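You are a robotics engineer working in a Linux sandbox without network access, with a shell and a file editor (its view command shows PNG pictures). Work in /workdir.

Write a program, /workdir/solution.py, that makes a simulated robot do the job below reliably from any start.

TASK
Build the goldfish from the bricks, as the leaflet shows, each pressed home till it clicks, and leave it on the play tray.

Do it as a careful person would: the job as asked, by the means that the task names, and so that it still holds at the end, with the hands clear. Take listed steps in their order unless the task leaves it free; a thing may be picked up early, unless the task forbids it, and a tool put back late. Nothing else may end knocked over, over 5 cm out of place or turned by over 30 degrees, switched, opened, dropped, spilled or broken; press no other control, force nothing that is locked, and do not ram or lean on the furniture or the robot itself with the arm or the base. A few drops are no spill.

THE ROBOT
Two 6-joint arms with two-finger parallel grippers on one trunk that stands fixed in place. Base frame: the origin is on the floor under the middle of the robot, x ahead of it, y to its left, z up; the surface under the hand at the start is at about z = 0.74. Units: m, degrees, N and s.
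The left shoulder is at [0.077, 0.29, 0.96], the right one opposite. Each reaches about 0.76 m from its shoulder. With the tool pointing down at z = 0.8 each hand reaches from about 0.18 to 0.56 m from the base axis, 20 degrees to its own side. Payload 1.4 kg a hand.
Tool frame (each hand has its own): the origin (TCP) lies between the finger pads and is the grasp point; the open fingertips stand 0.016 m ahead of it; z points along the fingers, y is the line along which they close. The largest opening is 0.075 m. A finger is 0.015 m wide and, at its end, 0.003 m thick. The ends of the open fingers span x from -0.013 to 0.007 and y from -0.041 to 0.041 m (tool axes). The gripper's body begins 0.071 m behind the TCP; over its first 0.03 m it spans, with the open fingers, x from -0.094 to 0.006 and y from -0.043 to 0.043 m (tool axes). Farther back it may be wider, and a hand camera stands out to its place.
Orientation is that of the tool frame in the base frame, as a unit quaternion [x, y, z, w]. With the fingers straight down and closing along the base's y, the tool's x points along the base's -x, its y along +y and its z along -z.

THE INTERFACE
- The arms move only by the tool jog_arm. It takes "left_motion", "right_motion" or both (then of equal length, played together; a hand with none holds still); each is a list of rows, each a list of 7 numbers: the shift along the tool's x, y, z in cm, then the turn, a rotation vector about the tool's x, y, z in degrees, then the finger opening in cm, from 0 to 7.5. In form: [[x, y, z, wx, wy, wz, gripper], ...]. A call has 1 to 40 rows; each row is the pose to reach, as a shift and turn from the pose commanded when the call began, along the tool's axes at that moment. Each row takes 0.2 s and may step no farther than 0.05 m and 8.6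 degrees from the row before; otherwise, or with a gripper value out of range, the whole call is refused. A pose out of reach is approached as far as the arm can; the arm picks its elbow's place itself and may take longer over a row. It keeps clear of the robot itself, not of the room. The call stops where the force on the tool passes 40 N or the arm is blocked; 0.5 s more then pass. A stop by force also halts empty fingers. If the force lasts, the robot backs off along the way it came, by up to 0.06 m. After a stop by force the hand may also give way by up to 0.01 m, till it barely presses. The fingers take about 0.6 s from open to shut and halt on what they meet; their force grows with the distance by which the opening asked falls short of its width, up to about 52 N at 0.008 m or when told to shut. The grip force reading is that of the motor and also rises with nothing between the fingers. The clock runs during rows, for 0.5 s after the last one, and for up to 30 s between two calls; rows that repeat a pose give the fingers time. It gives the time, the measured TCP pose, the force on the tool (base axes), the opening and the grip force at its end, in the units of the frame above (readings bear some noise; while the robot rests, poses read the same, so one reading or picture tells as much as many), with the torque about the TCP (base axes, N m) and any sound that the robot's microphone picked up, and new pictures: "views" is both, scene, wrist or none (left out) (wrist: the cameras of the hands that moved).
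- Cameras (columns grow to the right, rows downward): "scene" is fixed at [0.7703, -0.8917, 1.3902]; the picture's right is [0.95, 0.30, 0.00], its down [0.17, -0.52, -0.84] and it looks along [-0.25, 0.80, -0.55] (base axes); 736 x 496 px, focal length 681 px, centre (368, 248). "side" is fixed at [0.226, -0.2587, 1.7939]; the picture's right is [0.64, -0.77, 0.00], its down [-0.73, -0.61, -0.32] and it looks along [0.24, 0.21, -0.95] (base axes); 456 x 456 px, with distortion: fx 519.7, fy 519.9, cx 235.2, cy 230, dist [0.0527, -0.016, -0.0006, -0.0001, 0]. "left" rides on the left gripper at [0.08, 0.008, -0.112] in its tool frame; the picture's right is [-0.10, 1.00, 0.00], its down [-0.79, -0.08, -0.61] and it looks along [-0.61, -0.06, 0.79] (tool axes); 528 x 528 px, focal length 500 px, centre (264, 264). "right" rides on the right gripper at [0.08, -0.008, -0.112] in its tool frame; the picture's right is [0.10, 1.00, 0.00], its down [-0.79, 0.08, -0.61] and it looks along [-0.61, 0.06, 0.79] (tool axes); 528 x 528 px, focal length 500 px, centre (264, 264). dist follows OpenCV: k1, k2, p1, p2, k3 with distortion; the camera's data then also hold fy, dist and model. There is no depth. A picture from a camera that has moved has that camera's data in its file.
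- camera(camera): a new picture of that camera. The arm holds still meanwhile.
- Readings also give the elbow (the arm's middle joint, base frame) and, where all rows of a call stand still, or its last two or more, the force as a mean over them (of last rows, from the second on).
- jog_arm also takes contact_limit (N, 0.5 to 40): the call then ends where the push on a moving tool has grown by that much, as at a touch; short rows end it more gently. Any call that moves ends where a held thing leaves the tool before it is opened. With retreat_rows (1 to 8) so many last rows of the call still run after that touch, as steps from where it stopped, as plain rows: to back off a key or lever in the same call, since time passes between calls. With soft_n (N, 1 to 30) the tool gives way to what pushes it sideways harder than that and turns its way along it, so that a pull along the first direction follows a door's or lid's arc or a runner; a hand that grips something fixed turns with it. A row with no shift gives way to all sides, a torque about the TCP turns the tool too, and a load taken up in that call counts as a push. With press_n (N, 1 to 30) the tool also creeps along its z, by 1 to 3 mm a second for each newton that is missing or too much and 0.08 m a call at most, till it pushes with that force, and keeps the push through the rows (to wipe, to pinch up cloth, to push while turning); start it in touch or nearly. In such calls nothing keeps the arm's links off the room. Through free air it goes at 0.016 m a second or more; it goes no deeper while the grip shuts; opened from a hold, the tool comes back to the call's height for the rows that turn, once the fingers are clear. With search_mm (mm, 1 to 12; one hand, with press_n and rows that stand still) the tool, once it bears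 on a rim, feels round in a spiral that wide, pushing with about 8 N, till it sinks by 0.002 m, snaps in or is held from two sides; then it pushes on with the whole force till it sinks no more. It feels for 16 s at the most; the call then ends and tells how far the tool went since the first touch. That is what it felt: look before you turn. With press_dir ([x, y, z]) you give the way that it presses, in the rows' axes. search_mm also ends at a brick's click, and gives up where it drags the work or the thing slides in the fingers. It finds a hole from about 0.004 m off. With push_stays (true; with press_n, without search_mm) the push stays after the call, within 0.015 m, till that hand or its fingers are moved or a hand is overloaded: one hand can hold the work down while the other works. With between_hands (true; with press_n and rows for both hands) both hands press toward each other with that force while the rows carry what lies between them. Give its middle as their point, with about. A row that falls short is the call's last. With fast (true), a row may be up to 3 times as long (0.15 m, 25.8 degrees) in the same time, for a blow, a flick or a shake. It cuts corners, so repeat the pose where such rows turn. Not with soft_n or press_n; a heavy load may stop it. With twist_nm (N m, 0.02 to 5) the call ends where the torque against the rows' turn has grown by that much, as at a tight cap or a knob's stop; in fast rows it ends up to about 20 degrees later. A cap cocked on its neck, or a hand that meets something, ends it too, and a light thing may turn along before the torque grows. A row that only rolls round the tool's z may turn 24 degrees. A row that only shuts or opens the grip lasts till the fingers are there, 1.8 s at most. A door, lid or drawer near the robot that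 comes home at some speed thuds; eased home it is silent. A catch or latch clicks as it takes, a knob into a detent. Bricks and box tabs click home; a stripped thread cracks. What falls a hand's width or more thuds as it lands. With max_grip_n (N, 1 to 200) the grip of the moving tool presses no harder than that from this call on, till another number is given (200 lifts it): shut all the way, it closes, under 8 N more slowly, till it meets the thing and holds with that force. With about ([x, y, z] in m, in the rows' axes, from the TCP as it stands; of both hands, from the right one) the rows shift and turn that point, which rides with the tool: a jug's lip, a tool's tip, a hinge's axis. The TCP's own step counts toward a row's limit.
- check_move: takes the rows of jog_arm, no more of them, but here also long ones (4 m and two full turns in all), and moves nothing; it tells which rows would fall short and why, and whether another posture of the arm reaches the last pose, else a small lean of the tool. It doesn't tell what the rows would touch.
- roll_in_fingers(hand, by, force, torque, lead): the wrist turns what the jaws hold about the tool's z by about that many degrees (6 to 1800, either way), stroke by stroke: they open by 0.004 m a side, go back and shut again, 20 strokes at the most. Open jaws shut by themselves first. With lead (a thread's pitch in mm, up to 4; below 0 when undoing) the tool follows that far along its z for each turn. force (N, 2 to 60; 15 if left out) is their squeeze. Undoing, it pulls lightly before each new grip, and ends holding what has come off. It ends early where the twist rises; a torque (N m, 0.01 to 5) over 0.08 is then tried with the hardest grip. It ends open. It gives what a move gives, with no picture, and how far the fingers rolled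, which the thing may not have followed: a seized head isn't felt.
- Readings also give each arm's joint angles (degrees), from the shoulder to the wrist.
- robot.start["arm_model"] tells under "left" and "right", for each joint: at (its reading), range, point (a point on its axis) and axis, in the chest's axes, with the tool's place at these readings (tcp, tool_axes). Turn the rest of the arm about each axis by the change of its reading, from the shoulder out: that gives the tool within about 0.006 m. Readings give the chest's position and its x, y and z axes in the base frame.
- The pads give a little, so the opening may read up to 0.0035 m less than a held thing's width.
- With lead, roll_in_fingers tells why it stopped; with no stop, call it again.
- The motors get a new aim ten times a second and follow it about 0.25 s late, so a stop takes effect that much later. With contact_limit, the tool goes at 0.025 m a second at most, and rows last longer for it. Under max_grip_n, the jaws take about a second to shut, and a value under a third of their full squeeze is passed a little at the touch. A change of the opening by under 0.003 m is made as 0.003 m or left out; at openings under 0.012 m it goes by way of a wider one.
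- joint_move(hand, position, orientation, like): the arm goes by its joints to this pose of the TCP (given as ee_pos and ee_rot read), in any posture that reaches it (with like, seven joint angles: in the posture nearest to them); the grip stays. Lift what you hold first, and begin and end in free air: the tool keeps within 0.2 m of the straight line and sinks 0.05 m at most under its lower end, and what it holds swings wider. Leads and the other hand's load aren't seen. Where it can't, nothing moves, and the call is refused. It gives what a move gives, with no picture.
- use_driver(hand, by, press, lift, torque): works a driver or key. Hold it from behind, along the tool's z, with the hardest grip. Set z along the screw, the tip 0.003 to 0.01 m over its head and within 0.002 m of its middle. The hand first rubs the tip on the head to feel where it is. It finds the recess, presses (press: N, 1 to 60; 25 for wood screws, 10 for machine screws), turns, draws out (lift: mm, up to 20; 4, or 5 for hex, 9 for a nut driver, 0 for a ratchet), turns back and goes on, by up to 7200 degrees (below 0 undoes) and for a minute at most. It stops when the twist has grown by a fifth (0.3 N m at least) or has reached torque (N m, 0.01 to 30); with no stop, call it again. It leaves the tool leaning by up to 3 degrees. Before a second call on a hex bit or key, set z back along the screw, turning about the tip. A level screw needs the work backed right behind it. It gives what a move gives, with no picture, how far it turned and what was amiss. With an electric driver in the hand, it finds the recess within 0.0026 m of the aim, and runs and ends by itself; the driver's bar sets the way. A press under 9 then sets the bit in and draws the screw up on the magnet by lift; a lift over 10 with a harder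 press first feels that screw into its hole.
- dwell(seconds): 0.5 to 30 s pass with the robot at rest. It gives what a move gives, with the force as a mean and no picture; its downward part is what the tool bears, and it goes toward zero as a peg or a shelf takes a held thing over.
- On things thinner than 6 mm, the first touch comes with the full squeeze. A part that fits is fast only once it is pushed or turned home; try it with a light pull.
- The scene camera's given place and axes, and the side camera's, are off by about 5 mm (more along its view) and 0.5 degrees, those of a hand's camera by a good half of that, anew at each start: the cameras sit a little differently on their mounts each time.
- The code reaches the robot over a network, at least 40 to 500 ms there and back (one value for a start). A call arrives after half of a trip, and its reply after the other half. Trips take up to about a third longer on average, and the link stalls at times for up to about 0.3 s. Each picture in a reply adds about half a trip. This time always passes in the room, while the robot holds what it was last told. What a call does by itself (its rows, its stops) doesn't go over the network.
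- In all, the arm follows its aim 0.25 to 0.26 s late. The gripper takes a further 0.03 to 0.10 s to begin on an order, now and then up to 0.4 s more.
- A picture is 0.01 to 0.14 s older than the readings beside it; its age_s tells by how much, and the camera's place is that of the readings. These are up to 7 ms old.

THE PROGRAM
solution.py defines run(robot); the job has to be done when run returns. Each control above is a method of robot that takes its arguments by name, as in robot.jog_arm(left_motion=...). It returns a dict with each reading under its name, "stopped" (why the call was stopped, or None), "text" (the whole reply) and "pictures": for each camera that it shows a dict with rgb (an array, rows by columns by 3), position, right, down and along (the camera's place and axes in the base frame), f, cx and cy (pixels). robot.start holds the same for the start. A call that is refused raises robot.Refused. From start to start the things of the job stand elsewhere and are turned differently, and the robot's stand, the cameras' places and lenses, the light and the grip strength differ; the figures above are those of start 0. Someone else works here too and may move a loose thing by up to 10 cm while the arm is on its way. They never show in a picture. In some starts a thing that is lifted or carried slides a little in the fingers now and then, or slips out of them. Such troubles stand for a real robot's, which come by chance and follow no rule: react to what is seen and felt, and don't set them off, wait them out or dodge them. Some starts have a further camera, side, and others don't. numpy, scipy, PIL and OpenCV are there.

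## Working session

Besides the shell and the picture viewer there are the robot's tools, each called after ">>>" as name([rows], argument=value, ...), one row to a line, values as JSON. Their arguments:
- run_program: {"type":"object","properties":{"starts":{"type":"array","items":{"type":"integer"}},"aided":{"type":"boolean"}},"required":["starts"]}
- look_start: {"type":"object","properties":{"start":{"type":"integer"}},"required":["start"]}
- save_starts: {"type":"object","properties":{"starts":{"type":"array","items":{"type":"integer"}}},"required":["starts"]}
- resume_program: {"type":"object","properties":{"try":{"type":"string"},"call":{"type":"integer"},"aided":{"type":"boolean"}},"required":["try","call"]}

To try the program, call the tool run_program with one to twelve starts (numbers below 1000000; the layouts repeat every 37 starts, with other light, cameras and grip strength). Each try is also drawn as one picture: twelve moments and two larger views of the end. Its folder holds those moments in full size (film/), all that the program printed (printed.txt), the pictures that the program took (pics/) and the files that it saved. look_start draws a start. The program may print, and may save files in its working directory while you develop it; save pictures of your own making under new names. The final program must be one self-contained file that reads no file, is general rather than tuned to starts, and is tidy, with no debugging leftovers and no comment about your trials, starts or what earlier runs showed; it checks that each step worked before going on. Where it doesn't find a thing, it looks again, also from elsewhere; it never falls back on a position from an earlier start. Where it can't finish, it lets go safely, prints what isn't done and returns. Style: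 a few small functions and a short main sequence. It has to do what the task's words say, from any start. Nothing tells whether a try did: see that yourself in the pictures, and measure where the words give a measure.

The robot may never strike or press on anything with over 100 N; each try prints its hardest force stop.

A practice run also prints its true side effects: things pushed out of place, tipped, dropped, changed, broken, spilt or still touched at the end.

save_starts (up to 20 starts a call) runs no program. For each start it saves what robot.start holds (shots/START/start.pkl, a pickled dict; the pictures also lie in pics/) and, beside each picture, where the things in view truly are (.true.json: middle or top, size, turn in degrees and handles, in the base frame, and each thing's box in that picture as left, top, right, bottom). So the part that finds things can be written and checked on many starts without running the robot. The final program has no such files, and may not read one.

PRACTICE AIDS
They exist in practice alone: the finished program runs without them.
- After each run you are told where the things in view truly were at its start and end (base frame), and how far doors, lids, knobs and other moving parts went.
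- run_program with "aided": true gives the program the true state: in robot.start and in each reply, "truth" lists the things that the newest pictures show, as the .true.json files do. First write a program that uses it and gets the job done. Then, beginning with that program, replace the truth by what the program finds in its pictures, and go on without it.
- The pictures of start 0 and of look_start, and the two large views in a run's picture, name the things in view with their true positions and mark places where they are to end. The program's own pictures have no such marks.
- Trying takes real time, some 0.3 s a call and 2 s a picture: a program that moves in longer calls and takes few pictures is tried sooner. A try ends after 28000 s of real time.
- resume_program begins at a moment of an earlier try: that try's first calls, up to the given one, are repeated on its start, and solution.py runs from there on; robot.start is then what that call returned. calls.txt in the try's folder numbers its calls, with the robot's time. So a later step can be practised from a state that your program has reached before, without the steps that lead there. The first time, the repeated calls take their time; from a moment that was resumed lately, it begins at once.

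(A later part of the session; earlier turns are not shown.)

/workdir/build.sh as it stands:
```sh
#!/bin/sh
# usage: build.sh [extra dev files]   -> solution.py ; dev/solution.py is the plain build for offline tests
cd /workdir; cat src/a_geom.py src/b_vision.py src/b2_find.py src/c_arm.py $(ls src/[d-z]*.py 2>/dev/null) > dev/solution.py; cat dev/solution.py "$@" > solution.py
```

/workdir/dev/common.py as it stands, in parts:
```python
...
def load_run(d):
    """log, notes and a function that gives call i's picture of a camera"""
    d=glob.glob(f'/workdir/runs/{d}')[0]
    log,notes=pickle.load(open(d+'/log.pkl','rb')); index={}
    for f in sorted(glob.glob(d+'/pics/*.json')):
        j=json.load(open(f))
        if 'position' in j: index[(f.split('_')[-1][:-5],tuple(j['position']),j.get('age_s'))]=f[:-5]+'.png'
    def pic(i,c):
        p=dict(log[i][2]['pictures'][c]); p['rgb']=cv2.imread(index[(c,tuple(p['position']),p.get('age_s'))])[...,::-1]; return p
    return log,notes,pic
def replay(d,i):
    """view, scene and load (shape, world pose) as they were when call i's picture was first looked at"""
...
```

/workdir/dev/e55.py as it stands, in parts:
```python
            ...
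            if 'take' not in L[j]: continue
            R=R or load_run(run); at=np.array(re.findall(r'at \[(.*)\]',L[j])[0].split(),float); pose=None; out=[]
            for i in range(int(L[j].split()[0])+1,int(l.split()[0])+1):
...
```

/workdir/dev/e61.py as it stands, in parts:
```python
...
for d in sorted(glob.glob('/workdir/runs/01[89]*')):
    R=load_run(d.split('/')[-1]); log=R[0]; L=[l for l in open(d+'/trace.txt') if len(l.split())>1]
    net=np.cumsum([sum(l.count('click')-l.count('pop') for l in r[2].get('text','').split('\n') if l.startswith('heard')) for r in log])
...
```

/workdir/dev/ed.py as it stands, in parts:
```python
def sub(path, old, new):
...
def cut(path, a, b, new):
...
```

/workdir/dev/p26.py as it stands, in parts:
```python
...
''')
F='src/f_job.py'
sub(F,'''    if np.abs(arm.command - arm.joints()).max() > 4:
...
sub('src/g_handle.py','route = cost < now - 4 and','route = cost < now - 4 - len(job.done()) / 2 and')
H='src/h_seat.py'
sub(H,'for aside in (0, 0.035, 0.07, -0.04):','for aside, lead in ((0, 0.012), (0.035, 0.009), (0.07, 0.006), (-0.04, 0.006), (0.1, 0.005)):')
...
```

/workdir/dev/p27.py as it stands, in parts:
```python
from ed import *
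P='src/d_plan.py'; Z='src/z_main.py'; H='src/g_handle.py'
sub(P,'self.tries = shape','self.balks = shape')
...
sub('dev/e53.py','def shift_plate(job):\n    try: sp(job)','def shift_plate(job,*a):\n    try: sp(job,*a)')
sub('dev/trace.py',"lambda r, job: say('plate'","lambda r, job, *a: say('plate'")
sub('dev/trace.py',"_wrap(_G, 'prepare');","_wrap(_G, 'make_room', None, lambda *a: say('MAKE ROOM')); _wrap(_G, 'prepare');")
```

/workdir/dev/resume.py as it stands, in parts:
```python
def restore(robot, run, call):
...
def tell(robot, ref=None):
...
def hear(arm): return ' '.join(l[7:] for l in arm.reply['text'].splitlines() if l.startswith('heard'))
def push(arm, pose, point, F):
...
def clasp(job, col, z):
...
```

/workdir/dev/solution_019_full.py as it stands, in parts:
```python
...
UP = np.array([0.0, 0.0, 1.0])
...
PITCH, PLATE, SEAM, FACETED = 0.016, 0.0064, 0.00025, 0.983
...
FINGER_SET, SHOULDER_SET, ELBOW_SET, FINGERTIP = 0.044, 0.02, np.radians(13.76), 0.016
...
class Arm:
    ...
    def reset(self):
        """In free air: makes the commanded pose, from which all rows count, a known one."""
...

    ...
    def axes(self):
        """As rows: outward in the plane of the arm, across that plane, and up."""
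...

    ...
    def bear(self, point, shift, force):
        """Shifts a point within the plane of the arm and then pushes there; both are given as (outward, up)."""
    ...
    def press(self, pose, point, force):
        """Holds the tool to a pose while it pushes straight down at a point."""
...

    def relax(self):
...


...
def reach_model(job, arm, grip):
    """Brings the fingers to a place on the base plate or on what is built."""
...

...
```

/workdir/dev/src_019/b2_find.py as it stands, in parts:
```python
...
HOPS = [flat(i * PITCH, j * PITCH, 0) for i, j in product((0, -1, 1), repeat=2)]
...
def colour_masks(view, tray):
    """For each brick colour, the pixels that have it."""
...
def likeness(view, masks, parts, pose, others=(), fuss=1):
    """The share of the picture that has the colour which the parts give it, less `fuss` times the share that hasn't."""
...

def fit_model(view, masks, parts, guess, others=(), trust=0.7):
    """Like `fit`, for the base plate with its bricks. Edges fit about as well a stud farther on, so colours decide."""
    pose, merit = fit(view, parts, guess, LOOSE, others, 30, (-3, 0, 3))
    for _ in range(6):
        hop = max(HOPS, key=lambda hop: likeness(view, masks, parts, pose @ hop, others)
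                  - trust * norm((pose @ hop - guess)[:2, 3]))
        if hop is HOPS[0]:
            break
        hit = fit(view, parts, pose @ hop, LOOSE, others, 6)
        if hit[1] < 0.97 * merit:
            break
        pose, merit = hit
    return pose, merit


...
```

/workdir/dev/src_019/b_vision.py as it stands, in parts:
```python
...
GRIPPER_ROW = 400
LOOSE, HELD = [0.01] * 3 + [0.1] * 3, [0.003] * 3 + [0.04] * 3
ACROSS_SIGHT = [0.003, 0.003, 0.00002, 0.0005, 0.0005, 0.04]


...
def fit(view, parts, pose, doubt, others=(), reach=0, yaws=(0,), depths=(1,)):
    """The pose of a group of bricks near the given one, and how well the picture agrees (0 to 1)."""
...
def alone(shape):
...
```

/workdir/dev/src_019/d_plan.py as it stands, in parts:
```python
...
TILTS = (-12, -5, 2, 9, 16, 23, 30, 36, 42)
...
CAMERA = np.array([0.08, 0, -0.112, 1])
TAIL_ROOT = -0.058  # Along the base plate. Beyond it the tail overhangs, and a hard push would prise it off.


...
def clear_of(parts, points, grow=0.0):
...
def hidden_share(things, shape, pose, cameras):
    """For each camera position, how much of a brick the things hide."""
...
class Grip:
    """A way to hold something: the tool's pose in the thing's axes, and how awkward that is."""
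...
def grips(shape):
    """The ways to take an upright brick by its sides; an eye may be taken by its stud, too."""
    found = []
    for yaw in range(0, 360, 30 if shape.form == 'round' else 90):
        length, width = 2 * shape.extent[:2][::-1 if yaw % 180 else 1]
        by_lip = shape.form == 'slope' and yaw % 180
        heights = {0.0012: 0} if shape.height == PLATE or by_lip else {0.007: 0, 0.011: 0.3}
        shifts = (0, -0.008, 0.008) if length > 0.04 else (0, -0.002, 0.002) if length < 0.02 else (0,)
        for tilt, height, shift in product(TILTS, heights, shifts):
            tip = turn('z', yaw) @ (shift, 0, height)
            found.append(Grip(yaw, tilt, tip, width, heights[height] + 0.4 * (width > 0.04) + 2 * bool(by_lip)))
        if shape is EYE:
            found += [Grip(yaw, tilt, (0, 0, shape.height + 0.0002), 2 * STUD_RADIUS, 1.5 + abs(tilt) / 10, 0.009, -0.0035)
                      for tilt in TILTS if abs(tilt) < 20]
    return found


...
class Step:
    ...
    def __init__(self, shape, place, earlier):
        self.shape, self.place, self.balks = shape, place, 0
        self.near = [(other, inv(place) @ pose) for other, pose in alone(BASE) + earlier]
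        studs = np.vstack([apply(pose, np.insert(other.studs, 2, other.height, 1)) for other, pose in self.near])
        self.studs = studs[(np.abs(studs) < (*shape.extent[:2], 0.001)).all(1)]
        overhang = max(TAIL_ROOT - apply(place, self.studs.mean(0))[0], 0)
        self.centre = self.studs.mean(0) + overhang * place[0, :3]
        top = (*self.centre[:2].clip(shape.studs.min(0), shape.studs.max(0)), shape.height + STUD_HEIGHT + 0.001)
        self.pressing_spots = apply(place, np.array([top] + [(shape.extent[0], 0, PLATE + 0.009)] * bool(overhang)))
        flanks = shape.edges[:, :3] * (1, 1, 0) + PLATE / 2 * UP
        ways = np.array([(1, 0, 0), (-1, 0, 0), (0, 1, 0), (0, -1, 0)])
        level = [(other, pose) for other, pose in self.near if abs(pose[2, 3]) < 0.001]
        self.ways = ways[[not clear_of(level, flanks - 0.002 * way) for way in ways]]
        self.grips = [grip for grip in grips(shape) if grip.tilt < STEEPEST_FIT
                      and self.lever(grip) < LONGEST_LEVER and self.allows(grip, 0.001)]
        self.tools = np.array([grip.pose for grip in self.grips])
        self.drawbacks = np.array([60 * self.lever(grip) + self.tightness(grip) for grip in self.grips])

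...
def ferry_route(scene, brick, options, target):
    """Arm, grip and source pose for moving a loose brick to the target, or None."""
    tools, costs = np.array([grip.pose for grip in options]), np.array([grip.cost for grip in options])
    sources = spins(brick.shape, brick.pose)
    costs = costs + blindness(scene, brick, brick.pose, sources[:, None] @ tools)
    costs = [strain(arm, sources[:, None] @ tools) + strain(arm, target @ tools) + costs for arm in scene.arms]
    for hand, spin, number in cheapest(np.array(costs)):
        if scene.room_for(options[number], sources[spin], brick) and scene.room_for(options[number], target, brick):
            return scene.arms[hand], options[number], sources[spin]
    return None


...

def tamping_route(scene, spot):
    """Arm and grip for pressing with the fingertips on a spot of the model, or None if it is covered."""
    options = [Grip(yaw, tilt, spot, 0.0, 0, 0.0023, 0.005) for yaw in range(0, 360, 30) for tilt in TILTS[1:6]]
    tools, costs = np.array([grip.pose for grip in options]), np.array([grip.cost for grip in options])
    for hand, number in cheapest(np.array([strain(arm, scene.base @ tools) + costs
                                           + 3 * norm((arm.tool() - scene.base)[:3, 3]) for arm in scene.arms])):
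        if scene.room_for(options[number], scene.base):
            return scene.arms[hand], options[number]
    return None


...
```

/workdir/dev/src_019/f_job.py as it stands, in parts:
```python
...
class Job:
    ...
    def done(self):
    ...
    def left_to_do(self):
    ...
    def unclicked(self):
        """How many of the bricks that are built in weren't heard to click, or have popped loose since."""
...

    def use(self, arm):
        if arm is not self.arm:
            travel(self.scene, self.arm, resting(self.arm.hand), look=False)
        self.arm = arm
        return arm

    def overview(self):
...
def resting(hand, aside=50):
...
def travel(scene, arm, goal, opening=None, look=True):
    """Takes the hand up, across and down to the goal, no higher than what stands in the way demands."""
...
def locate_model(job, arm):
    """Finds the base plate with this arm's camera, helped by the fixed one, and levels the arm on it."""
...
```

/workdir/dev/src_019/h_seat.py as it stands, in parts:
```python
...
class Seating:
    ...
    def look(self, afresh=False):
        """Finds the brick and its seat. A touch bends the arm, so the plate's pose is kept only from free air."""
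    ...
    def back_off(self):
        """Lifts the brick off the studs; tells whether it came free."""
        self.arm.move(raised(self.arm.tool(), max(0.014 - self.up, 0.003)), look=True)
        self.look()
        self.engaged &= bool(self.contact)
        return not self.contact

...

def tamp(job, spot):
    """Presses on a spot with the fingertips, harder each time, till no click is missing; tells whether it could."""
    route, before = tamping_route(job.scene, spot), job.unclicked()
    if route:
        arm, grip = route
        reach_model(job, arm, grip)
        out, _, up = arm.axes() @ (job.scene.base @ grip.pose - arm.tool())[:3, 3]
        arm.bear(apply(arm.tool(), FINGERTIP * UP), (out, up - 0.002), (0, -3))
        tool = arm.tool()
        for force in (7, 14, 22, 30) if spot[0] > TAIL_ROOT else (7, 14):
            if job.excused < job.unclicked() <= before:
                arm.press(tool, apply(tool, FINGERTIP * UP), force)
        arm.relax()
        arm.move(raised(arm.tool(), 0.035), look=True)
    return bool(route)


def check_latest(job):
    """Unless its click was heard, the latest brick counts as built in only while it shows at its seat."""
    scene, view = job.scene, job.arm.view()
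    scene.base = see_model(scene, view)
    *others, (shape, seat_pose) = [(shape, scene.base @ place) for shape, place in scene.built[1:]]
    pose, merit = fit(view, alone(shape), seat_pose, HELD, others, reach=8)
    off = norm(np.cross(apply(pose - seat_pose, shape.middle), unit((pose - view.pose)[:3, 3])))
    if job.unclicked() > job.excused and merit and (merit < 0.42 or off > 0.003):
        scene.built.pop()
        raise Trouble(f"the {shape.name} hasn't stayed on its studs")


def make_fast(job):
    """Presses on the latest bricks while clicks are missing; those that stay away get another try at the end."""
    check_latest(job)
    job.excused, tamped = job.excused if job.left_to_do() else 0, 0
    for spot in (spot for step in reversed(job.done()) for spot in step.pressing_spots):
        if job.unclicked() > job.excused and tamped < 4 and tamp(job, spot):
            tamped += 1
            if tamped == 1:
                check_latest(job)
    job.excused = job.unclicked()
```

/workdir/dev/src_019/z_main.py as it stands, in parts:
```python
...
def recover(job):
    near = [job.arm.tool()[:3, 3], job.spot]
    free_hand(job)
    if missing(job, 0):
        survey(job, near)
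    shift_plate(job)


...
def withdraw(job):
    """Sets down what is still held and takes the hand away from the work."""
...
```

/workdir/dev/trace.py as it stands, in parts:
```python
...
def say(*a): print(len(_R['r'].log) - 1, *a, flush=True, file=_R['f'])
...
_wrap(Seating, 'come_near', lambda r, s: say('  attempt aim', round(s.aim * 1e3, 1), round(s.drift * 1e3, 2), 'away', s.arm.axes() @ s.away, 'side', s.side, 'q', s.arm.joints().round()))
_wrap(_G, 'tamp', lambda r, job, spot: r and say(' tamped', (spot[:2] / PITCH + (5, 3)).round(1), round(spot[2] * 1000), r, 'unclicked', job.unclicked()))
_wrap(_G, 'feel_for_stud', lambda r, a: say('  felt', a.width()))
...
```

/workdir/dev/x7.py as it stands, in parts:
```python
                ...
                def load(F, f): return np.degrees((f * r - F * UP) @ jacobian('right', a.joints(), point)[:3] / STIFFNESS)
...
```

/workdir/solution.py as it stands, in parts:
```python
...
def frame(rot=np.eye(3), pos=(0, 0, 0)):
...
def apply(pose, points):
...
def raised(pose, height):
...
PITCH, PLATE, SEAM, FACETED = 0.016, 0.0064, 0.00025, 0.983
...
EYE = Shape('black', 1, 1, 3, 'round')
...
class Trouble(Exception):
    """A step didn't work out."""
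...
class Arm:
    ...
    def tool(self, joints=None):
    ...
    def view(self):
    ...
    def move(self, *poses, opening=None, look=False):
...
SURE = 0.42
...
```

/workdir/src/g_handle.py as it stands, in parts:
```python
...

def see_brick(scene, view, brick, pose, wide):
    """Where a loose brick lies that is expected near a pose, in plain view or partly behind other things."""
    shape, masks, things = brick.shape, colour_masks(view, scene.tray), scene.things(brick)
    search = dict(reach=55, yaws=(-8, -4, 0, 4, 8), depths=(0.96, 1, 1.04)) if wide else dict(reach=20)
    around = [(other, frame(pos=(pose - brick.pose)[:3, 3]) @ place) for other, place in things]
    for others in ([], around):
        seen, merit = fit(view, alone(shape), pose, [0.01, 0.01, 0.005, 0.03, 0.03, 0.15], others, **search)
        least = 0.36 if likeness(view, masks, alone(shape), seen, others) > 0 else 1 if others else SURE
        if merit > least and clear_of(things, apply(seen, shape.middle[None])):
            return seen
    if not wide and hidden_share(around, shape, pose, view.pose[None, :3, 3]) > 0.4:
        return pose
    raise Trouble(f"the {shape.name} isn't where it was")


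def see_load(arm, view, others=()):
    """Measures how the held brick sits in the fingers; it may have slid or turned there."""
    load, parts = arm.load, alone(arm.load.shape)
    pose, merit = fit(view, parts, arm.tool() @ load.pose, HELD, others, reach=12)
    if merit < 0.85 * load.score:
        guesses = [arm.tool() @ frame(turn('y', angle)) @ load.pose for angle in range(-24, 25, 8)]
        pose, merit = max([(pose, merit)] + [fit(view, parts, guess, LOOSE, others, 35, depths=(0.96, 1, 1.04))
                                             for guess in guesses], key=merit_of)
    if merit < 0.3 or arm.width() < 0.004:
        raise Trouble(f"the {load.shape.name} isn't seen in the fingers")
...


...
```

```bash
cd /workdir/dev && cat > p1.py <<'E'
from ed import *
# 1: hops
sub('src/b2_find.py','''def fit_model(view''','''def fit_brick(view, shape, pose, doubt, others, **search):
    """Like `fit`, for one brick that may lie well off the pose. Its edges fit fairly well a stud beside it, too."""
    hit = fit(view, alone(shape), pose, doubt, others, **search)
    return max([hit] + [fit(view, alone(shape), hit[0] @ hop, doubt, others, 8) for hop in HOPS[1:] if shape is not EYE],
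               key=merit_of)


def fit_model(view''')
cut('src/g_handle.py','def see_brick(','def see_load(','''def see_brick(scene, view, brick, pose, wide):
    """Where a loose brick lies that is expected near a pose, in plain view or partly behind other things."""
    shape, masks, things = brick.shape, colour_masks(view, scene.tray), scene.things(brick)
    around = [(other, frame(pos=(pose - brick.pose)[:3, 3]) @ place) for other, place in things]
    for others in ([], around):
        if wide:
            seen, merit = fit_brick(view, shape, pose, LYING, others, reach=55, yaws=(-8, -4, 0, 4, 8), depths=DEPTHS)
        else:
            seen, merit = fit(view, alone(shape), pose, LYING, others, reach=20)
        least = 0.36 if likeness(view, masks, alone(shape), seen, others) > 0 else 1 if others else SURE
        if merit > least and clear_of(things, apply(seen, shape.middle[None])):
            return seen
    if not wide and hidden_share(around, shape, pose, view.pose[None, :3, 3]) > 0.4:
        return pose
    raise Trouble(f"the {shape.name} isn't where it was")


''')
sub('src/g_handle.py','''        pose, merit = max([(pose, merit)] + [fit(view, parts, guess, LOOSE, others, 35, depths=(0.96, 1, 1.04))
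                                             for guess in guesses], key=merit_of)
''','''        hits = [(pose, merit)] + [fit(view, parts, guess, LOOSE, others, 35, depths=DEPTHS) for guess in guesses]
        pose, merit = fit_brick(view, load.shape, max(hits, key=merit_of)[0], HELD, others)
''')
sub('src/b_vision.py','''LOOSE, HELD = [0.01] * 3 + [0.1] * 3, [0.003] * 3 + [0.04] * 3
ACROSS_SIGHT = [0.003, 0.003, 0.00002, 0.0005, 0.0005, 0.04]
''','''LOOSE, HELD, LYING = [0.01] * 3 + [0.1] * 3, [0.003] * 3 + [0.04] * 3, [0.01, 0.01, 0.005, 0.03, 0.03, 0.15]
ACROSS_SIGHT = [0.003, 0.003, 0.00002, 0.0005, 0.0005, 0.04]
DEPTHS = (0.96, 1, 1.04)
''')
# 3: eyes
sub('src/d_plan.py','''        heights = {0.0012: 0} if shape.height == PLATE or by_lip else {0.007: 0, 0.011: 0.3}
''','''        heights = [0.0012] if shape.height == PLATE or by_lip else [0.007] if shape is EYE else [0.007, 0.011]
''')
sub('src/d_plan.py','''width, heights[height] + 0.4 * (width > 0.04) + 2 * bool(by_lip)))''','''width, 0.3 * (height > 0.01) + 0.4 * (width > 0.04) + 2 * bool(by_lip)))''')
# 4: back_off
sub('src/h_seat.py','''        """Lifts the brick off the studs; tells whether it came free."""
        self.arm.move(raised(self.arm.tool(), max(0.014 - self.up, 0.003)), look=True)
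        self.look()
''','''        """Lifts the brick off the studs, farther if the arm hangs back; tells whether it came free."""
        start, rise = self.arm.tool(), max(0.014 - self.up, 0.003)
        for extra in (0, 0.005, 0.01):
            self.arm.move(raised(start, rise + extra), look=True)
            self.look()
            if not self.contact or (self.arm.tool() - start)[2, 3] > 0.7 * rise:
                break
''')
sub('src/h_seat.py','off > 0.003):','off > 0.002):')
E
python p1.py && cd .. && ./build.sh && cd dev && cat > e62.py <<'E'
"""all wide looks: old result against new"""
from common import *
from solution import *
import solution as S, re
n=0
for d in sorted(glob.glob('/workdir/runs/'+sys.argv[1]+'*')):
    run=d.split('/')[-1]; L=[l for l in open(d+'/trace.txt') if len(l.split())>1]; R=load_run(run)
    for k,l in enumerate(L):
        if l.split()[1]=='take' and L[k+1].split()[1] in('see','TROUBLE'):
            at=np.array(re.findall(r'at \[(.*)\]',l)[0].split(),float); i=int(L[k+1].split()[0])
            try: v,sc,a=replay(R,i)
            except (IndexError,KeyError): continue
            b=min(sc.loose,key=lambda b:norm(b.pose[:3,3]*1000-at[:3])); n+=1
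            kw=dict(reach=55, yaws=(-8, -4, 0, 4, 8), depths=DEPTHS)
            p0,m0=fit(v,alone(b.shape),b.pose,LYING,[],**kw); p1,m1=fit_brick(v,b.shape,p0,LYING,[])
            if norm((p0-p1)[:3,3])>.004:
                try: r=((see_brick(sc,v,b,b.pose,True)-b.pose)[:3,3]*1000).round()
                except Trouble: r='NO'
                print(run[-3:],i,b.shape.name,L[k+1].split()[1],((p0-b.pose)[:3,3]*1000).round(),round(m0,2),((p1-b.pose)[:3,3]*1000).round(),round(m1,2),r)
print(n)
E
timeout 570 python e62.py 019
```

```text
486 89 white 1x2 brick TROUBLE [ -4. -13. -10.] 0.21 [ 15. -24. -21.] 0.31 NO
487 24 green 2x2 round brick TROUBLE [-6. -4.  2.] 0.11 [-5. 12.  3.] 0.12 NO
494 256 red 2x2 sloped brick TROUBLE [19. 10.  3.] 0.09 [41. -4. -1.] 0.25 NO
497 119 orange 2x3 brick TROUBLE [ 1. 15. 14.] 0.09 [-4. 34. 16.] 0.14 NO
517 33 light blue 2x3 brick TROUBLE [16. 17. -6.] 0.36 [16. 33. -7.] 0.65 [16. 33. -7.]
517 45 light blue 2x3 brick TROUBLE [ -9. -14.   3.] 0.22 [-21. -14.   5.] 0.6 [-21. -14.   5.]
517 50 light blue 2x3 brick TROUBLE [-1.  4. 19.] 0.18 [ 6.  0. 20.] 0.2 NO
517 196 orange 2x4 plate see [-12.  -3.  -7.] 0.47 [-11. -19.  -7.] 0.66 [-11. -19.  -7.]
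517 221 orange 2x4 plate see [ 2.  4. -2.] 0.47 [ 9. 18. -2.] 0.66 [ 9. 18. -2.]
517 272 orange 2x3 plate TROUBLE [ -5. -11.  -5.] 0.14 [-10. -32. -13.] 0.33 NO
522 83 white 2x4 plate see [3. 0. 3.] 0.42 [  4. -16.   3.] 0.6 [  4. -16.   3.]
531 26 green 2x2 round brick TROUBLE [-9. 15.  2.] 0.26 [-24.  15.   2.] 0.63 [-24.  15.   2.]
283
```

```bash
cd /workdir/dev && cat > p2.py <<'E'
from ed import *
sub('src/f_job.py','''    def use(self, arm):
        if arm is not self.arm:
            travel(self.scene, self.arm, resting(self.arm.hand), look=False)
        self.arm = arm
''','''    def use(self, arm):
        """Changes to this arm. A stop of the other one may have shifted its commanded pose meanwhile."""
        if arm is not self.arm:
            travel(self.scene, self.arm, resting(self.arm.hand), look=False)
            self.arm, arm.adrift = arm, True
''')
sub('src/z_main.py','''    near = [job.arm.tool()[:3, 3], job.spot]
''','''    near, job.arm.adrift = [job.arm.tool()[:3, 3], job.spot], True
''')
sub('src/d_plan.py','''TAIL_ROOT = -0.058  # Along the base plate. Beyond it the tail overhangs, and a hard push would prise it off.
''','''TAIL_ROOT, HEAD_ROOT = -0.058, 0.033  # Along the base plate. A hard push beyond them may prise the fish apart.
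''')
sub('src/d_plan.py','''        self.pressing_spots = apply(place, np.array([top] + [(shape.extent[0], 0, PLATE + 0.009)] * bool(overhang)))
''','''        presses = [(top, 0.0)] + [((shape.extent[0], 0, PLATE + 0.009), 0.0)] * bool(overhang) \\
            + [((-PITCH / 4, 0, PLATE), 2 * PITCH)] * (shape.form == 'slope' and not overhang)
        self.presses = [(apply(place, np.array(spot)), width) for spot, width in presses]
''')
cut('src/d_plan.py','def tamping_route(','    tools, costs','''def tamping_route(scene, spot, width):
    """Arm and grip for pressing the model down at a spot, with the fingertips or by its sides; None if it is covered."""
    options = [Grip(yaw, tilt, spot, width, 0, *((0.008, 0.0) if width else (0.0023, 0.005)))
               for yaw in range(0, 360, 180 if width else 30) for tilt in TILTS[1:6]]
''')
cut('src/h_seat.py','def tamp(','def check_latest(','''def tamp(job, spot, width):
    """Presses the model down at a spot, harder each time, till no click is missing; tells whether it could."""
    route, before = tamping_route(job.scene, spot, width), job.unclicked()
    if not route:
        return False
    arm, grip = route
    reach_model(job, arm, grip)
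    if width:
        arm.grip(0)
    else:
        out, _, up = arm.axes() @ (job.scene.base @ grip.pose - arm.tool())[:3, 3]
        arm.bear(apply(arm.tool(), FINGERTIP * UP), (out, up - 0.002), (0, -3))
    tool, firm = arm.tool(), TAIL_ROOT < spot[0] < HEAD_ROOT
    for force in (7, 14, 22, 29, 35)[:5 if firm else 4 if spot[0] > 0 else 2]:
        if job.unclicked() > job.excused and (firm or job.unclicked() <= before):
            arm.press(tool, apply(tool, FINGERTIP * UP), force)
    arm.relax()
    if width:
        arm.grip(grip.wide)
    arm.move(raised(arm.tool(), 0.035), look=True)
    return True


''')
cut('src/h_seat.py','def make_fast(',None,'''def make_fast(job):
    """Presses on the latest bricks while clicks are missing; those that stay away get a longer try at the end."""
    check_latest(job)
    presses = [press for step in reversed(job.done()) for press in step.presses]
    job.excused, presses, most = (job.excused, presses, 4) if job.left_to_do() else (0, presses * 3, 18)
    tamped = 0
    for spot, width in presses:
        if job.unclicked() > job.excused and tamped < most and tamp(job, spot, width):
            tamped += 1
            if tamped == 1:
                check_latest(job)
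    job.excused = job.unclicked()
''')
sub('dev/trace.py',"lambda r, job, spot: r and say(' tamped', (spot[:2] / PITCH + (5, 3)).round(1), round(spot[2] * 1000), r,","lambda r, job, spot, w: r and say(' tamped', (spot[:2] / PITCH + (5, 3)).round(1), round(spot[2] * 1000), 'clasp' if w else 'tip',")
E
python p2.py && cat > x5.py <<'E'
def _run(robot):
    job = restore(robot, RUN, CALL); sc = job.scene
    print('before', job.unclicked(), [(n, t['tilt']) for n, t in tell(robot).items() if t.get('tilt')])
    job.arm.reset(); locate_model(job, job.arm)
    make_fast(job)
    withdraw(job)
    print('after', job.unclicked(), [(n, t['tilt']) for n, t in tell(robot).items() if t.get('tilt')])
E
echo "RUN, CALL = '019_start505', 503" > x0.py; cd ..; tail -4 runs/019_start505/calls.txt | cut -c1-100; ./build.sh dev/tap.py dev/trace.py dev/resume.py dev/x0.py dev/x5.py; tail -3 runs/019_start527/calls.txt | cut -c1-60; tail -2 runs/019_start527/trace.txt
```

```text
501 1439.5 s jog_arm
502 1441.5 s jog_arm
503 1443.5 s jog_arm
504 1449.2 s jog_arm
652 1607.1 s jog_arm
653 1608.8 s jog_arm
654 1615.3 s jog_arm
653  tamped [2. 3.] 73 True unclicked 6
653 DONE 17 unclicked 6 merit 0.54 clock 1608.8 real 3175
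```

>>> resume_program(try="019_start505", call=503, aided=true)

```text
start 505: the program ran to its end; ended at 1767 s after 130 calls; force stops 0; side effects: none; picture: runs/025_start505/film.png
truly, at the start (base frame, m): play tray top [0.538, -0.104, 0.744], turned -78.0 degrees; blue base plate middle [0.472, -0.119, 0.749], turned 103.0 degrees; light blue two-by-three brick middle [0.617, -0.066, 0.756], turned -78.0 degrees; green round brick middle [0.471, -0.26, 0.756], turned -76.0 degrees; white two-by-four building plate middle [0.446, 0.145, 0.749], turned -75.0 degrees; green round plate middle [0.532, -0.25, 0.749], turned 104.0 degrees; orange two-by-four brick middle [0.504, 0.159, 0.756], turned 104.0 degrees; orange two-by-three brick middle [0.606, -0.304, 0.756], turned 105.0 degrees; yellow two-by-four building plate middle [0.547, -0.329, 0.749], turned 103.0 degrees; orange two-by-three building plate middle [0.601, 0.01, 0.749], turned -79.0 degrees; orange two-by-four building plate middle [0.566, 0.169, 0.749], turned -77.0 degrees; orange two-by-two brick middle [0.485, -0.325, 0.756], turned -80.0 degrees; orange two-by-two sloped brick middle [0.589, -0.239, 0.756], turned -79.0 degrees; red two-by-two sloped brick middle [0.464, 0.07, 0.756], turned 100.0 degrees; white one-by-two brick middle [0.373, 0.149, 0.756], turned -81.0 degrees; black round brick middle [0.385, 0.093, 0.756], turned 104.0 degrees
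truly, at the end (base frame, m): play tray top [0.539, -0.103, 0.744], turned -78.0 degrees; blue base plate middle [0.486, -0.119, 0.749], turned 103.0 degrees; light blue two-by-three brick middle [0.487, -0.127, 0.762], turned 103.0 degrees; green round brick middle [0.475, -0.072, 0.762], turned -77.0 degrees; white two-by-four building plate middle [0.486, -0.119, 0.775], turned 103.0 degrees; green round plate middle [0.475, -0.072, 0.775], turned 103.0 degrees; orange two-by-four brick middle [0.479, -0.088, 0.788], turned 103.0 degrees; orange two-by-three brick middle [0.491, -0.142, 0.788], turned -77.0 degrees; yellow two-by-four building plate middle [0.486, -0.119, 0.801], turned 13.0 degrees; orange two-by-three building plate middle [0.495, -0.158, 0.8], turned 103.0 degrees; orange two-by-four building plate middle [0.475, -0.072, 0.801], turned -77.0 degrees; orange two-by-two brick middle [0.486, -0.119, 0.813], turned -167.0 degrees; orange two-by-two sloped brick middle [0.493, -0.15, 0.832], turned -77.0 degrees; red two-by-two sloped brick middle [0.471, -0.057, 0.813], turned -77.0 degrees; white one-by-two brick middle [0.491, -0.142, 0.813], turned 13.0 degrees; black round brick middle [0.487, -0.16, 0.813], turned 151.0 degrees
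before 1 []
after 1 []
real time 447 in calls 428 calls 131 pictures 117 clock None
BUILT 17
```

```bash
cd /workdir && cat runs/025_start505/trace.txt | cut -c1-120; cd dev; python - <<'E'
from common import *
log,notes,pic=load_run('025_start505')
for i,(n,kw,r,*_) in enumerate(log[:70]):
    if n=='jog_arm':
        h='left' if 'left_motion' in kw else 'right'; print(i,h[0],r[h+'_ft_force'],r[h+'_grip_width'],r['stopped'] or '',end=' | ')
E
```

```text
6 find_model [ 489.8 -130.   741.   -77.3    1.1] 0.61
6 level right [ 0.98 -3.22 -1.67] [-0.23 -1.5   4.43] [ 489.7 -127.   744.   -77.3    0. ]
6   checked 0.62 0.18 1
9   straddled [ 0.13  0.99 -2.21  0.39  0.81  0.15]
17  tamped [6.5 3. ] 101 tip unclicked 1
17   checked 0.61 0.11 1
19   straddled [-2.32  2.25 -3.94  0.62  1.13 -0.08]
27  tamped [5.5 3. ] 101 tip unclicked 1
31   straddled [ 1.23 -1.79 -2.46  0.9   0.48  0.08]
36  tamped [0.5 3. ] 82 tip unclicked 1
39   straddled [-1.35 -0.07 -6.27  0.87  0.35  0.01]
47  tamped [2. 3.] 73 tip unclicked 1
49   straddled [-1.2  -0.36 -5.02  0.2  -1.02  0.37]
57  tamped [6.5 3. ] 101 tip unclicked 1
61   straddled [-0.29 -1.72 -7.07  0.57  0.85  0.18]
69  tamped [5.5 3. ] 101 tip unclicked 1
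74   straddled [-1.39 -1.71 -7.02  0.65  0.38 -0.01]
79  tamped [0.5 3. ] 82 tip unclicked 1
81   straddled [-3.12 -1.55 -5.9   1.1   0.33  0.16]
89  tamped [2. 3.] 73 tip unclicked 1
91   straddled [-0.89  0.54 -6.36 -0.03 -1.1   0.13]
99  tamped [6.5 3. ] 101 tip unclicked 1
102   straddled [-0.84  1.25 -3.13  0.54  0.54 -0.19]
110  tamped [5.5 3. ] 101 tip unclicked 1
113   straddled [ 0.16  1.56 -1.37  0.83  0.78 -0.16]
118  tamped [0.5 3. ] 82 tip unclicked 1
120   straddled [-1.99 -0.72 -5.53  0.99  0.41 -0.07]
128  tamped [2. 3.] 73 tip unclicked 1
6 r [3.8, 2.9, 0.7] 0.075  | 7 r [-4.6, -1.3, -0.5] 0.0046  | 8 r [1.5, -0.5, 1.1] 0.0046  | 9 r [-1.0, -1.2, 1.0] 0.0046  | 10 r [-0.2, -0.4, 4.8] 0.0046  | 11 r [-1.1, 0.4, 5.9] 0.0046  | 12 r [-0.5, -0.7, 15.3] 0.0046  | 13 r [1.8, -0.2, 24.0] 0.0046  | 14 r [-1.3, -0.7, 26.9] 0.0046  | 15 r [-2.6, -0.6, 34.0] 0.0046  | 16 r [1.2, 1.1, 4.2] 0.0046  | 17 r [-1.3, -0.5, -1.0] 0.0046  | 18 r [1.3, 0.8, -0.7] 0.0046  | 19 r [-1.1, -1.6, 1.1] 0.0046  | 20 r [2.6, 0.3, 5.0] 0.0046  | 21 r [-2.3, -0.6, 7.0] 0.0046  | 22 r [-0.6, 0.1, 14.4] 0.0046  | 23 r [-1.4, -0.2, 21.2] 0.0046  | 24 r [-1.1, 0.1, 28.9] 0.0046  | 25 r [-1.0, -0.3, 34.7] 0.0046  | 26 r [-4.5, -1.8, 1.8] 0.0046  | 27 r [-0.8, -0.8, -0.9] 0.0046  | 28 r [1.4, -0.1, 0.6] 0.0046  | 29 r [1.0, -0.2, 0.2] 0.0046  | 30 r [1.5, 1.4, -0.8] 0.0046  | 31 r [0.6, 0.4, 0.8] 0.0046  | 32 r [1.4, 0.6, 5.6] 0.0046  | 33 r [-0.9, -0.8, 6.3] 0.0046  | 34 r [-1.3, -0.8, 12.4] 0.0046  | 35 r [-6.2, -5.0, -0.1] 0.0046  | 36 r [-2.2, -0.7, -1.2] 0.0046  | 37 r [3.7, 2.5, -0.3] 0.0046  | 38 r [0.2, -0.4, 1.9] 0.0046  | 39 r [-0.2, 0.6, 1.5] 0.0046  | 40 r [1.7, 2.4, 3.6] 0.0044  | 41 r [-1.1, -0.4, 5.6] 0.0044  | 42 r [-2.7, -2.2, 12.9] 0.0044  | 43 r [-1.1, -0.2, 21.9] 0.0043  |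 44 r [-1.8, -1.1, 27.1] 0.0043  | 45 r [-0.3, -0.8, 33.6] 0.0043  | 46 r [6.5, 3.0, 4.0] 0.004  | 47 r [0.5, -0.2, -1.6] 0.0046  | 48 r [3.8, 2.0, 1.1] 0.0046  | 49 r [0.4, -0.3, 1.1] 0.0046  | 50 r [2.8, 0.0, 5.1] 0.0046  | 51 r [-0.5, 0.1, 7.9] 0.0046  | 52 r [-1.1, 0.3, 12.5] 0.0046  | 53 r [-2.1, -0.2, 22.6] 0.0046  | 54 r [-2.1, -0.7, 27.9] 0.0046  | 55 r [-1.1, -0.6, 35.3] 0.0046  | 56 r [-2.1, -0.4, 4.4] 0.0046  | 57 r [0.0, 0.2, -1.4] 0.0046  | 58 r [-3.4, -1.4, 0.0] 0.0046  | 59 r [0.9, -1.0, 1.2] 0.0046  | 60 r [-3.0, -0.8, 1.3] 0.0046  | 61 r [2.0, 2.0, 0.1] 0.0046  | 62 r [-0.6, 0.3, 4.1] 0.0046  | 63 r [-1.6, -0.8, 4.9] 0.0046  | 64 r [1.8, 0.7, 15.5] 0.0046  | 65 r [-2.3, -0.9, 22.0] 0.0046  | 66 r [-1.5, 0.1, 28.3] 0.0046  | 67 r [-2.5, -1.5, 33.6] 0.0046  | 68 r [-3.9, -0.8, 1.5] 0.0046  | 69 r [-4.5, -3.0, -2.2] 0.0046  | 
```

```bash
cd /workdir/dev && python - <<'E'
from ed import *
sub('src/d_plan.py','PLATE), 2 * PITCH)]','PLATE), 0.035)]')
sub('src/d_plan.py','(0.008, 0.0) if width','(0.007, 0.0) if width')
E
cd ..; ./build.sh dev/tap.py dev/trace.py dev/resume.py dev/x0.py dev/x5.py
```

```text
(no output)
```

>>> resume_program(try="019_start505", call=503, aided=true)

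```text
start 505: the program ran to its end; ended at 1956 s after 203 calls; force stops 0; side effects: none; picture: runs/026_start505/film.png
truly, at the start (base frame, m): play tray top [0.538, -0.104, 0.744], turned -78.0 degrees; blue base plate middle [0.472, -0.119, 0.749], turned 103.0 degrees; light blue two-by-three brick middle [0.617, -0.066, 0.756], turned -78.0 degrees; green round brick middle [0.471, -0.26, 0.756], turned -76.0 degrees; white two-by-four building plate middle [0.446, 0.145, 0.749], turned -75.0 degrees; green round plate middle [0.532, -0.25, 0.749], turned 104.0 degrees; orange two-by-four brick middle [0.504, 0.159, 0.756], turned 104.0 degrees; orange two-by-three brick middle [0.606, -0.304, 0.756], turned 105.0 degrees; yellow two-by-four building plate middle [0.547, -0.329, 0.749], turned 103.0 degrees; orange two-by-three building plate middle [0.601, 0.01, 0.749], turned -79.0 degrees; orange two-by-four building plate middle [0.566, 0.169, 0.749], turned -77.0 degrees; orange two-by-two brick middle [0.485, -0.325, 0.756], turned -80.0 degrees; orange two-by-two sloped brick middle [0.589, -0.239, 0.756], turned -79.0 degrees; red two-by-two sloped brick middle [0.464, 0.07, 0.756], turned 100.0 degrees; white one-by-two brick middle [0.373, 0.149, 0.756], turned -81.0 degrees; black round brick middle [0.385, 0.093, 0.756], turned 104.0 degrees
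truly, at the end (base frame, m): play tray top [0.539, -0.103, 0.744], turned -78.0 degrees; blue base plate middle [0.486, -0.118, 0.749], turned 103.0 degrees; green round brick middle [0.475, -0.072, 0.762], turned -77.0 degrees; yellow two-by-four building plate middle [0.486, -0.118, 0.8], turned 13.0 degrees; orange two-by-three building plate middle [0.495, -0.157, 0.8], turned 103.0 degrees; orange two-by-four building plate middle [0.475, -0.072, 0.8], turned -77.0 degrees; orange two-by-two sloped brick middle [0.493, -0.15, 0.832], turned -77.0 degrees; red two-by-two sloped brick middle [0.472, -0.056, 0.813], turned -77.0 degrees; orange two-by-two sloped brick middle [0.479, -0.087, 0.813], turned 103.0 degrees; red two-by-three sloped brick middle [0.484, -0.111, 0.833], turned 103.0 degrees; green soccer jersey middle [0.427, 0.676, 0.772], its own corners (two of the hem, then the upper outer ends) [[0.436, 0.658, 0.761], [0.442, 0.679, 0.741], [0.367, 0.696, 0.741], [0.532, 0.699, 0.747]], the middle of its top edge [0.432, 0.738, 0.741], 19% lying open
before 1 []
after 1 []
real time 723 in calls 701 calls 204 pictures 168 clock None
BUILT 17
```

```bash
cd /workdir && cat runs/026_start505/trace.txt | cut -c1-120
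```

```text
6 find_model [ 490.  -130.5  741.   -77.4    1.1] 0.61
6 level right [ 0.97 -3.19 -1.67] [-0.23 -1.5   4.55] [ 489.8 -127.6  744.   -77.4    0. ]
6   checked 0.61 0.22 1
9   straddled [-2.61  3.2  -3.65  0.4   0.32 -0.33]
17  tamped [6.5 3. ] 101 tip unclicked 1
17   checked 0.59 0.07 1
21   straddled [ 2.33 -0.59  0.6  -0.17 -1.22 -0.08]
30  tamped [6.8 3. ] 83 clasp unclicked 1
33   straddled [-0.93  1.58 -3.91  0.37  0.92 -0.16]
41  tamped [5.5 3. ] 101 tip unclicked 1
44   straddled [ 3.02 -0.44 -0.24 -0.09 -1.18 -0.11]
53  tamped [4.8 3. ] 83 clasp unclicked 1
56   straddled [-0.6   2.63 -2.07  0.48  0.8  -0.09]
61  tamped [0.5 3. ] 82 tip unclicked 1
63   straddled [-3.02 -1.26 -6.    0.82  0.71  0.08]
71  tamped [2. 3.] 73 tip unclicked 1
73   straddled [-0.37 -1.39 -1.15 -0.37  1.01  0.32]
82  tamped [3.2 3. ] 64 clasp unclicked 1
84   straddled [-0.88 -0.21 -6.04  0.02 -1.08  0.25]
92  tamped [6.5 3. ] 101 tip unclicked 1
95   straddled [ 0.49  0.59 -1.83 -0.05 -0.94 -0.03]
104  tamped [6.8 3. ] 83 clasp unclicked 1
107   straddled [-0.86  2.09 -2.75  0.28  0.75 -0.24]
115  tamped [5.5 3. ] 101 tip unclicked 1
118   straddled [ 0.49  0.66 -1.12 -0.37 -0.99  0.32]
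127  tamped [4.8 3. ] 83 clasp unclicked 1
130   straddled [-0.03  1.27 -2.45  0.81  0.3  -0.22]
135  tamped [0.5 3. ] 82 tip unclicked 1
138   straddled [ 1.01  1.55 -3.22  0.71  0.34  0.05]
146  tamped [2. 3.] 73 tip unclicked 1
149   straddled [-2.18  0.26 -0.18  0.21  0.72 -0.36]
158  tamped [3.2 3. ] 64 clasp unclicked 1
160   straddled [-0.77 -0.67 -6.03 -0.08 -0.72  0.17]
168  tamped [6.5 3. ] 101 tip unclicked 1
171   straddled [ 1.52  0.13 -0.37 -0.16 -0.84  0.12]
180  tamped [6.8 3. ] 83 clasp unclicked 1
182   straddled [-2.92  2.03 -5.92  0.37  0.61 -0.32]
190  tamped [5.5 3. ] 101 tip unclicked 1
192   straddled [ 0.24 -0.44 -1.51 -0.53 -0.94  0.15]
201  tamped [4.8 3. ] 83 clasp unclicked 1
```

```bash
cd /workdir/dev && cat > x6.py <<'E'
def zs(robot):
    T = {}
    for c in ('scene', 'right', 'left'):
        for t in robot.camera(camera=c)['truth']:
            if 'brick' in t['name'] or 'plate' in t['name']: T[(t['name'][:26], t['centre'][1])] = (t['centre'][2], t.get('foot_top_z'), t.get('tilt'))
    print([(k[0], v) for k, v in T.items() if v[0] > .81])
def _run(robot):
    job = restore(robot, RUN, CALL); sc = job.scene
    job.arm.reset(); locate_model(job, job.arm)
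    for col, z, w in ((3.6, 12 * PLATE + PLATE + 0.0128 * 0.3 + 0.003, 0), (4.0, 12 * PLATE + 0.002, .035), (3.4, 12 * PLATE + 0.001, .035), (6.9, 9 * PLATE + 0.006, .035), (2.0, 5 * PLATE + 0.006, .035)):
        r = tamp(job, np.array([(col - 5) * PITCH, 0, z]), w); print(col, z, w, r, job.unclicked())
    zs(robot)
    for col in (4.8, 6.8):
        arm = clasp(job, col, 12 * PLATE + 0.004); t = arm.tool(); p = apply(t, FINGERTIP * UP); out = []
        for a in (1.5, 3, 4.5, 6):
            R = frame(pos=p) @ frame(Rotation.from_rotvec(sc.base[:3, 1] * np.radians(a) * (1 if col < 6 else -1)).as_matrix()) @ frame(pos=-p)
            push(arm, R @ t, p, -2 * UP); out.append((a, hear(arm)))
            if hear(arm): break
        for f in (4, 10, 18, 26, 33, 10, 0): push(arm, t, p, -f * UP); out.append((f, hear(arm)))
        arm.grip(0.049); out.append(('open', hear(arm))); arm.move(raised(t, 0.04), look=True); print(col, out, job.unclicked())
    zs(robot)
E
cd ..; ./build.sh dev/tap.py dev/trace.py dev/resume.py dev/x0.py dev/x6.py; grep -h "unclicked -" runs/01*/trace.txt | head
```

```text
(no output)
```

>>> resume_program(try="019_start505", call=503, aided=true)

```text
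start 505: the program ran to its end; ended at 1681 s after 100 calls; force stops 0; side effects: none; picture: runs/027_start505/film.png
truly, at the start (base frame, m): play tray top [0.538, -0.104, 0.744], turned -78.0 degrees; blue base plate middle [0.472, -0.119, 0.749], turned 103.0 degrees; light blue two-by-three brick middle [0.617, -0.066, 0.756], turned -78.0 degrees; green round brick middle [0.471, -0.26, 0.756], turned -76.0 degrees; white two-by-four building plate middle [0.446, 0.145, 0.749], turned -75.0 degrees; green round plate middle [0.532, -0.25, 0.749], turned 104.0 degrees; orange two-by-four brick middle [0.504, 0.159, 0.756], turned 104.0 degrees; orange two-by-three brick middle [0.606, -0.304, 0.756], turned 105.0 degrees; yellow two-by-four building plate middle [0.547, -0.329, 0.749], turned 103.0 degrees; orange two-by-three building plate middle [0.601, 0.01, 0.749], turned -79.0 degrees; orange two-by-four building plate middle [0.566, 0.169, 0.749], turned -77.0 degrees; orange two-by-two brick middle [0.485, -0.325, 0.756], turned -80.0 degrees; orange two-by-two sloped brick middle [0.589, -0.239, 0.756], turned -79.0 degrees; red two-by-two sloped brick middle [0.464, 0.07, 0.756], turned 100.0 degrees; white one-by-two brick middle [0.373, 0.149, 0.756], turned -81.0 degrees; black round brick middle [0.385, 0.093, 0.756], turned 104.0 degrees
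truly, at the end (base frame, m): play tray top [0.539, -0.103, 0.744], turned -78.0 degrees; blue base plate middle [0.484, -0.119, 0.749], turned 103.0 degrees; green round brick middle [0.474, -0.073, 0.762], turned -77.0 degrees; yellow two-by-four building plate middle [0.485, -0.119, 0.801], turned 13.0 degrees; orange two-by-three building plate middle [0.494, -0.158, 0.8], turned 103.0 degrees; orange two-by-four building plate middle [0.474, -0.073, 0.8], turned -77.0 degrees; orange two-by-two sloped brick middle [0.492, -0.15, 0.833], turned -77.0 degrees; red two-by-two sloped brick middle [0.47, -0.057, 0.813], turned -77.0 degrees; orange two-by-two sloped brick middle [0.477, -0.088, 0.813], turned 103.0 degrees; red two-by-three sloped brick middle [0.483, -0.111, 0.833], turned 103.0 degrees; play tray middle [0.539, -0.103, 0.746], turned -78.0 degrees; green soccer jersey middle [0.427, 0.676, 0.772], its own corners (two of the hem, then the upper outer ends) [[0.436, 0.658, 0.761], [0.442, 0.679, 0.741], [0.367, 0.696, 0.741], [0.532, 0.699, 0.747]], the middle of its top edge [0.432, 0.738, 0.741], 19% lying open; goldfish leaflet middle [0.901, -0.006, 0.873], turned -95.0 degrees
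3.6 0.09004000000000001 0 True 1
4.0 0.07880000000000001 0.035 True 1
3.4 0.07780000000000001 0.035 True 1
6.9 0.0636 0.035 True 1
2.0 0.038 0.035 True 1
[('orange two-by-two sloped b', (0.833, [0.821, 0.844], 0)), ('red two-by-two sloped bric', (0.813, [0.801, 0.825], 0)), ('orange two-by-two sloped b', (0.813, [0.802, 0.825], 0)), ('red two-by-three sloped br', (0.833, [0.821, 0.844], 0))]
4.8 [(1.5, ''), (3, 'pop'), (4, ''), (10, ''), (18, ''), (26, 'click'), (33, ''), (10, ''), (0, ''), ('open', '')] 1
6.8 [(1.5, ''), (3, 'pop'), (4, ''), (10, ''), (18, 'click'), (26, ''), (33, ''), (10, ''), (0, ''), ('open', '')] 1
[('orange two-by-two sloped b', (0.833, [0.821, 0.844], 0)), ('red two-by-two sloped bric', (0.813, [0.802, 0.825], 0)), ('orange two-by-two sloped b', (0.813, [0.802, 0.825], 0)), ('red two-by-three sloped br', (0.833, [0.821, 0.844], 0))]
real time 390 in calls 378 calls 101 pictures 65 clock None
BUILT 17
```

```bash
cd /workdir/dev && python - <<'E'
from common import *
import collections
C=collections.Counter()
for d in sorted(glob.glob('/workdir/runs/0[12]*')):
    try: log,notes=pickle.load(open(d+'/log.pkl','rb'))
    except Exception: continue
    for n,kw,r,*_ in log:
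        for l in r.get('text','').split('\n'):
            if 'heard' in l: C[(n,l)]+=1
for k,v in C.most_common(): print(v,k)
log,notes,pic=load_run('019_start505')
print(log[398][2]['text']); print([k for k in log[398][2]])
for i in range(396,409): print(i,log[i][2]['right_ft_force'],log[i][2]['right_moment'],log[i][2]['right_ee_pos'],log[i][2]['clock'])
E
```

```text
648 ('jog_arm', 'heard: click')
42 ('jog_arm', 'heard: pop')
15 ('jog_arm', 'heard: click, pop')
4 ('jog_arm', 'heard: pop, click')
4 ('jog_arm', 'heard: pop, pop')
2 ('jog_arm', 'heard: click, click')
1 ('jog_arm', 'heard: click, pop, click')
clock: 1179.3
left_ee_pos: [0.2078, 0.4744, 0.961]
left_ee_rot: [-0.412, 0.911, 0.005, 0.007]
left_ft_force: [1.5, 0.9, -0.1]
left_moment: [-0.02, -0.02, -0.03]
left_grip_width: 0.0446
left_grip_force: 0.1
left_joint angles: [-49.4, -0.6, 0.0, 109.4, 70.3, 90.2, -0.8]
left_elbow: [0.0709, 0.3131, 1.2239]
right_ee_pos: [0.4792, -0.1152, 0.8378]
right_ee_rot: [0.61, 0.791, -0.049, 0.013]
right_ft_force: [-0.2, -0.9, 26.9]
right_moment: [0.25, 0.11, -0.02]
right_grip_width: 0.0306
right_grip_force: 56.0
right_joint angles: [19.9, 50.1, 0.0, 64.8, 69.1, 94.2, 95.2]
right_elbow: [0.2691, -0.224, 1.1289]
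right joints allow a turn about the tool's z of: [20.0, -220.0]
chest position: [-0.0005, 0.0001, 0.9601]
chest axes: [[1.0, 0.0, 0.0004], [0.0, 1.0, -0.0001], [-0.0004, 0.0001, 1.0]]
['stopped', 'text', 'clock', 'left_ee_pos', 'left_ee_rot', 'left_ft_force', 'left_moment', 'left_grip_width', 'left_grip_force', 'left_joint angles', 'left_elbow', 'right_ee_pos', 'right_ee_rot', 'right_ft_force', 'right_moment', 'right_grip_width', 'right_grip_force', 'right_joint angles', 'right_elbow', "right joints allow a turn about the tool's z of", 'chest position', 'chest axes', 'pictures']
396 [0.6, 0.5, 3.1] [0.01, 0.09, 0.01] [0.4829, -0.114, 0.8455] 1174.3
397 [-2.9, -0.8, 20.7] [0.16, 0.09, 0.0] [0.4811, -0.1147, 0.8402] 1176.8
398 [-0.2, -0.9, 26.9] [0.25, 0.11, -0.02] [0.4792, -0.1152, 0.8378] 1179.3
399 [2.1, 0.5, 2.9] [-0.12, -0.01, -0.03] [0.4823, -0.114, 0.8425] 1181.6
400 [1.5, -0.2, -0.6] [0.0, 0.01, -0.02] [0.4814, -0.1144, 0.8413] 1183.3
401 [-0.1, 0.1, -1.4] [0.0, -0.04, 0.0] [0.4798, -0.115, 0.8718] 1185.2
402 [-2.3, -0.3, -1.1] [-0.01, -0.01, -0.02] [0.4847, -0.1306, 0.9044] 1191.6
403 [-0.7, 0.0, 0.2] [0.01, 0.02, -0.06] [0.4871, -0.1311, 0.8674] 1194.6
404 [-0.3, 0.3, 1.4] [0.02, 0.0, 0.02] [0.4873, -0.1326, 0.8646] 1198.0
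405 [-1.6, -1.3, 5.6] [0.04, 0.0, -0.03] [0.4868, -0.1327, 0.8593] 1200.8
406 [-0.1, 0.3, 7.3] [-0.01, -0.04, 0.06] [0.4863, -0.1323, 0.859] 1202.8
407 [0.6, 0.4, 1.7] [0.0, 0.06, -0.01] [0.4869, -0.1329, 0.8596] 1204.4
408 [5.7, 2.0, 1.2] [0.0, 0.03, 0.02] [0.4854, -0.1331, 0.8916] 1206.4
```

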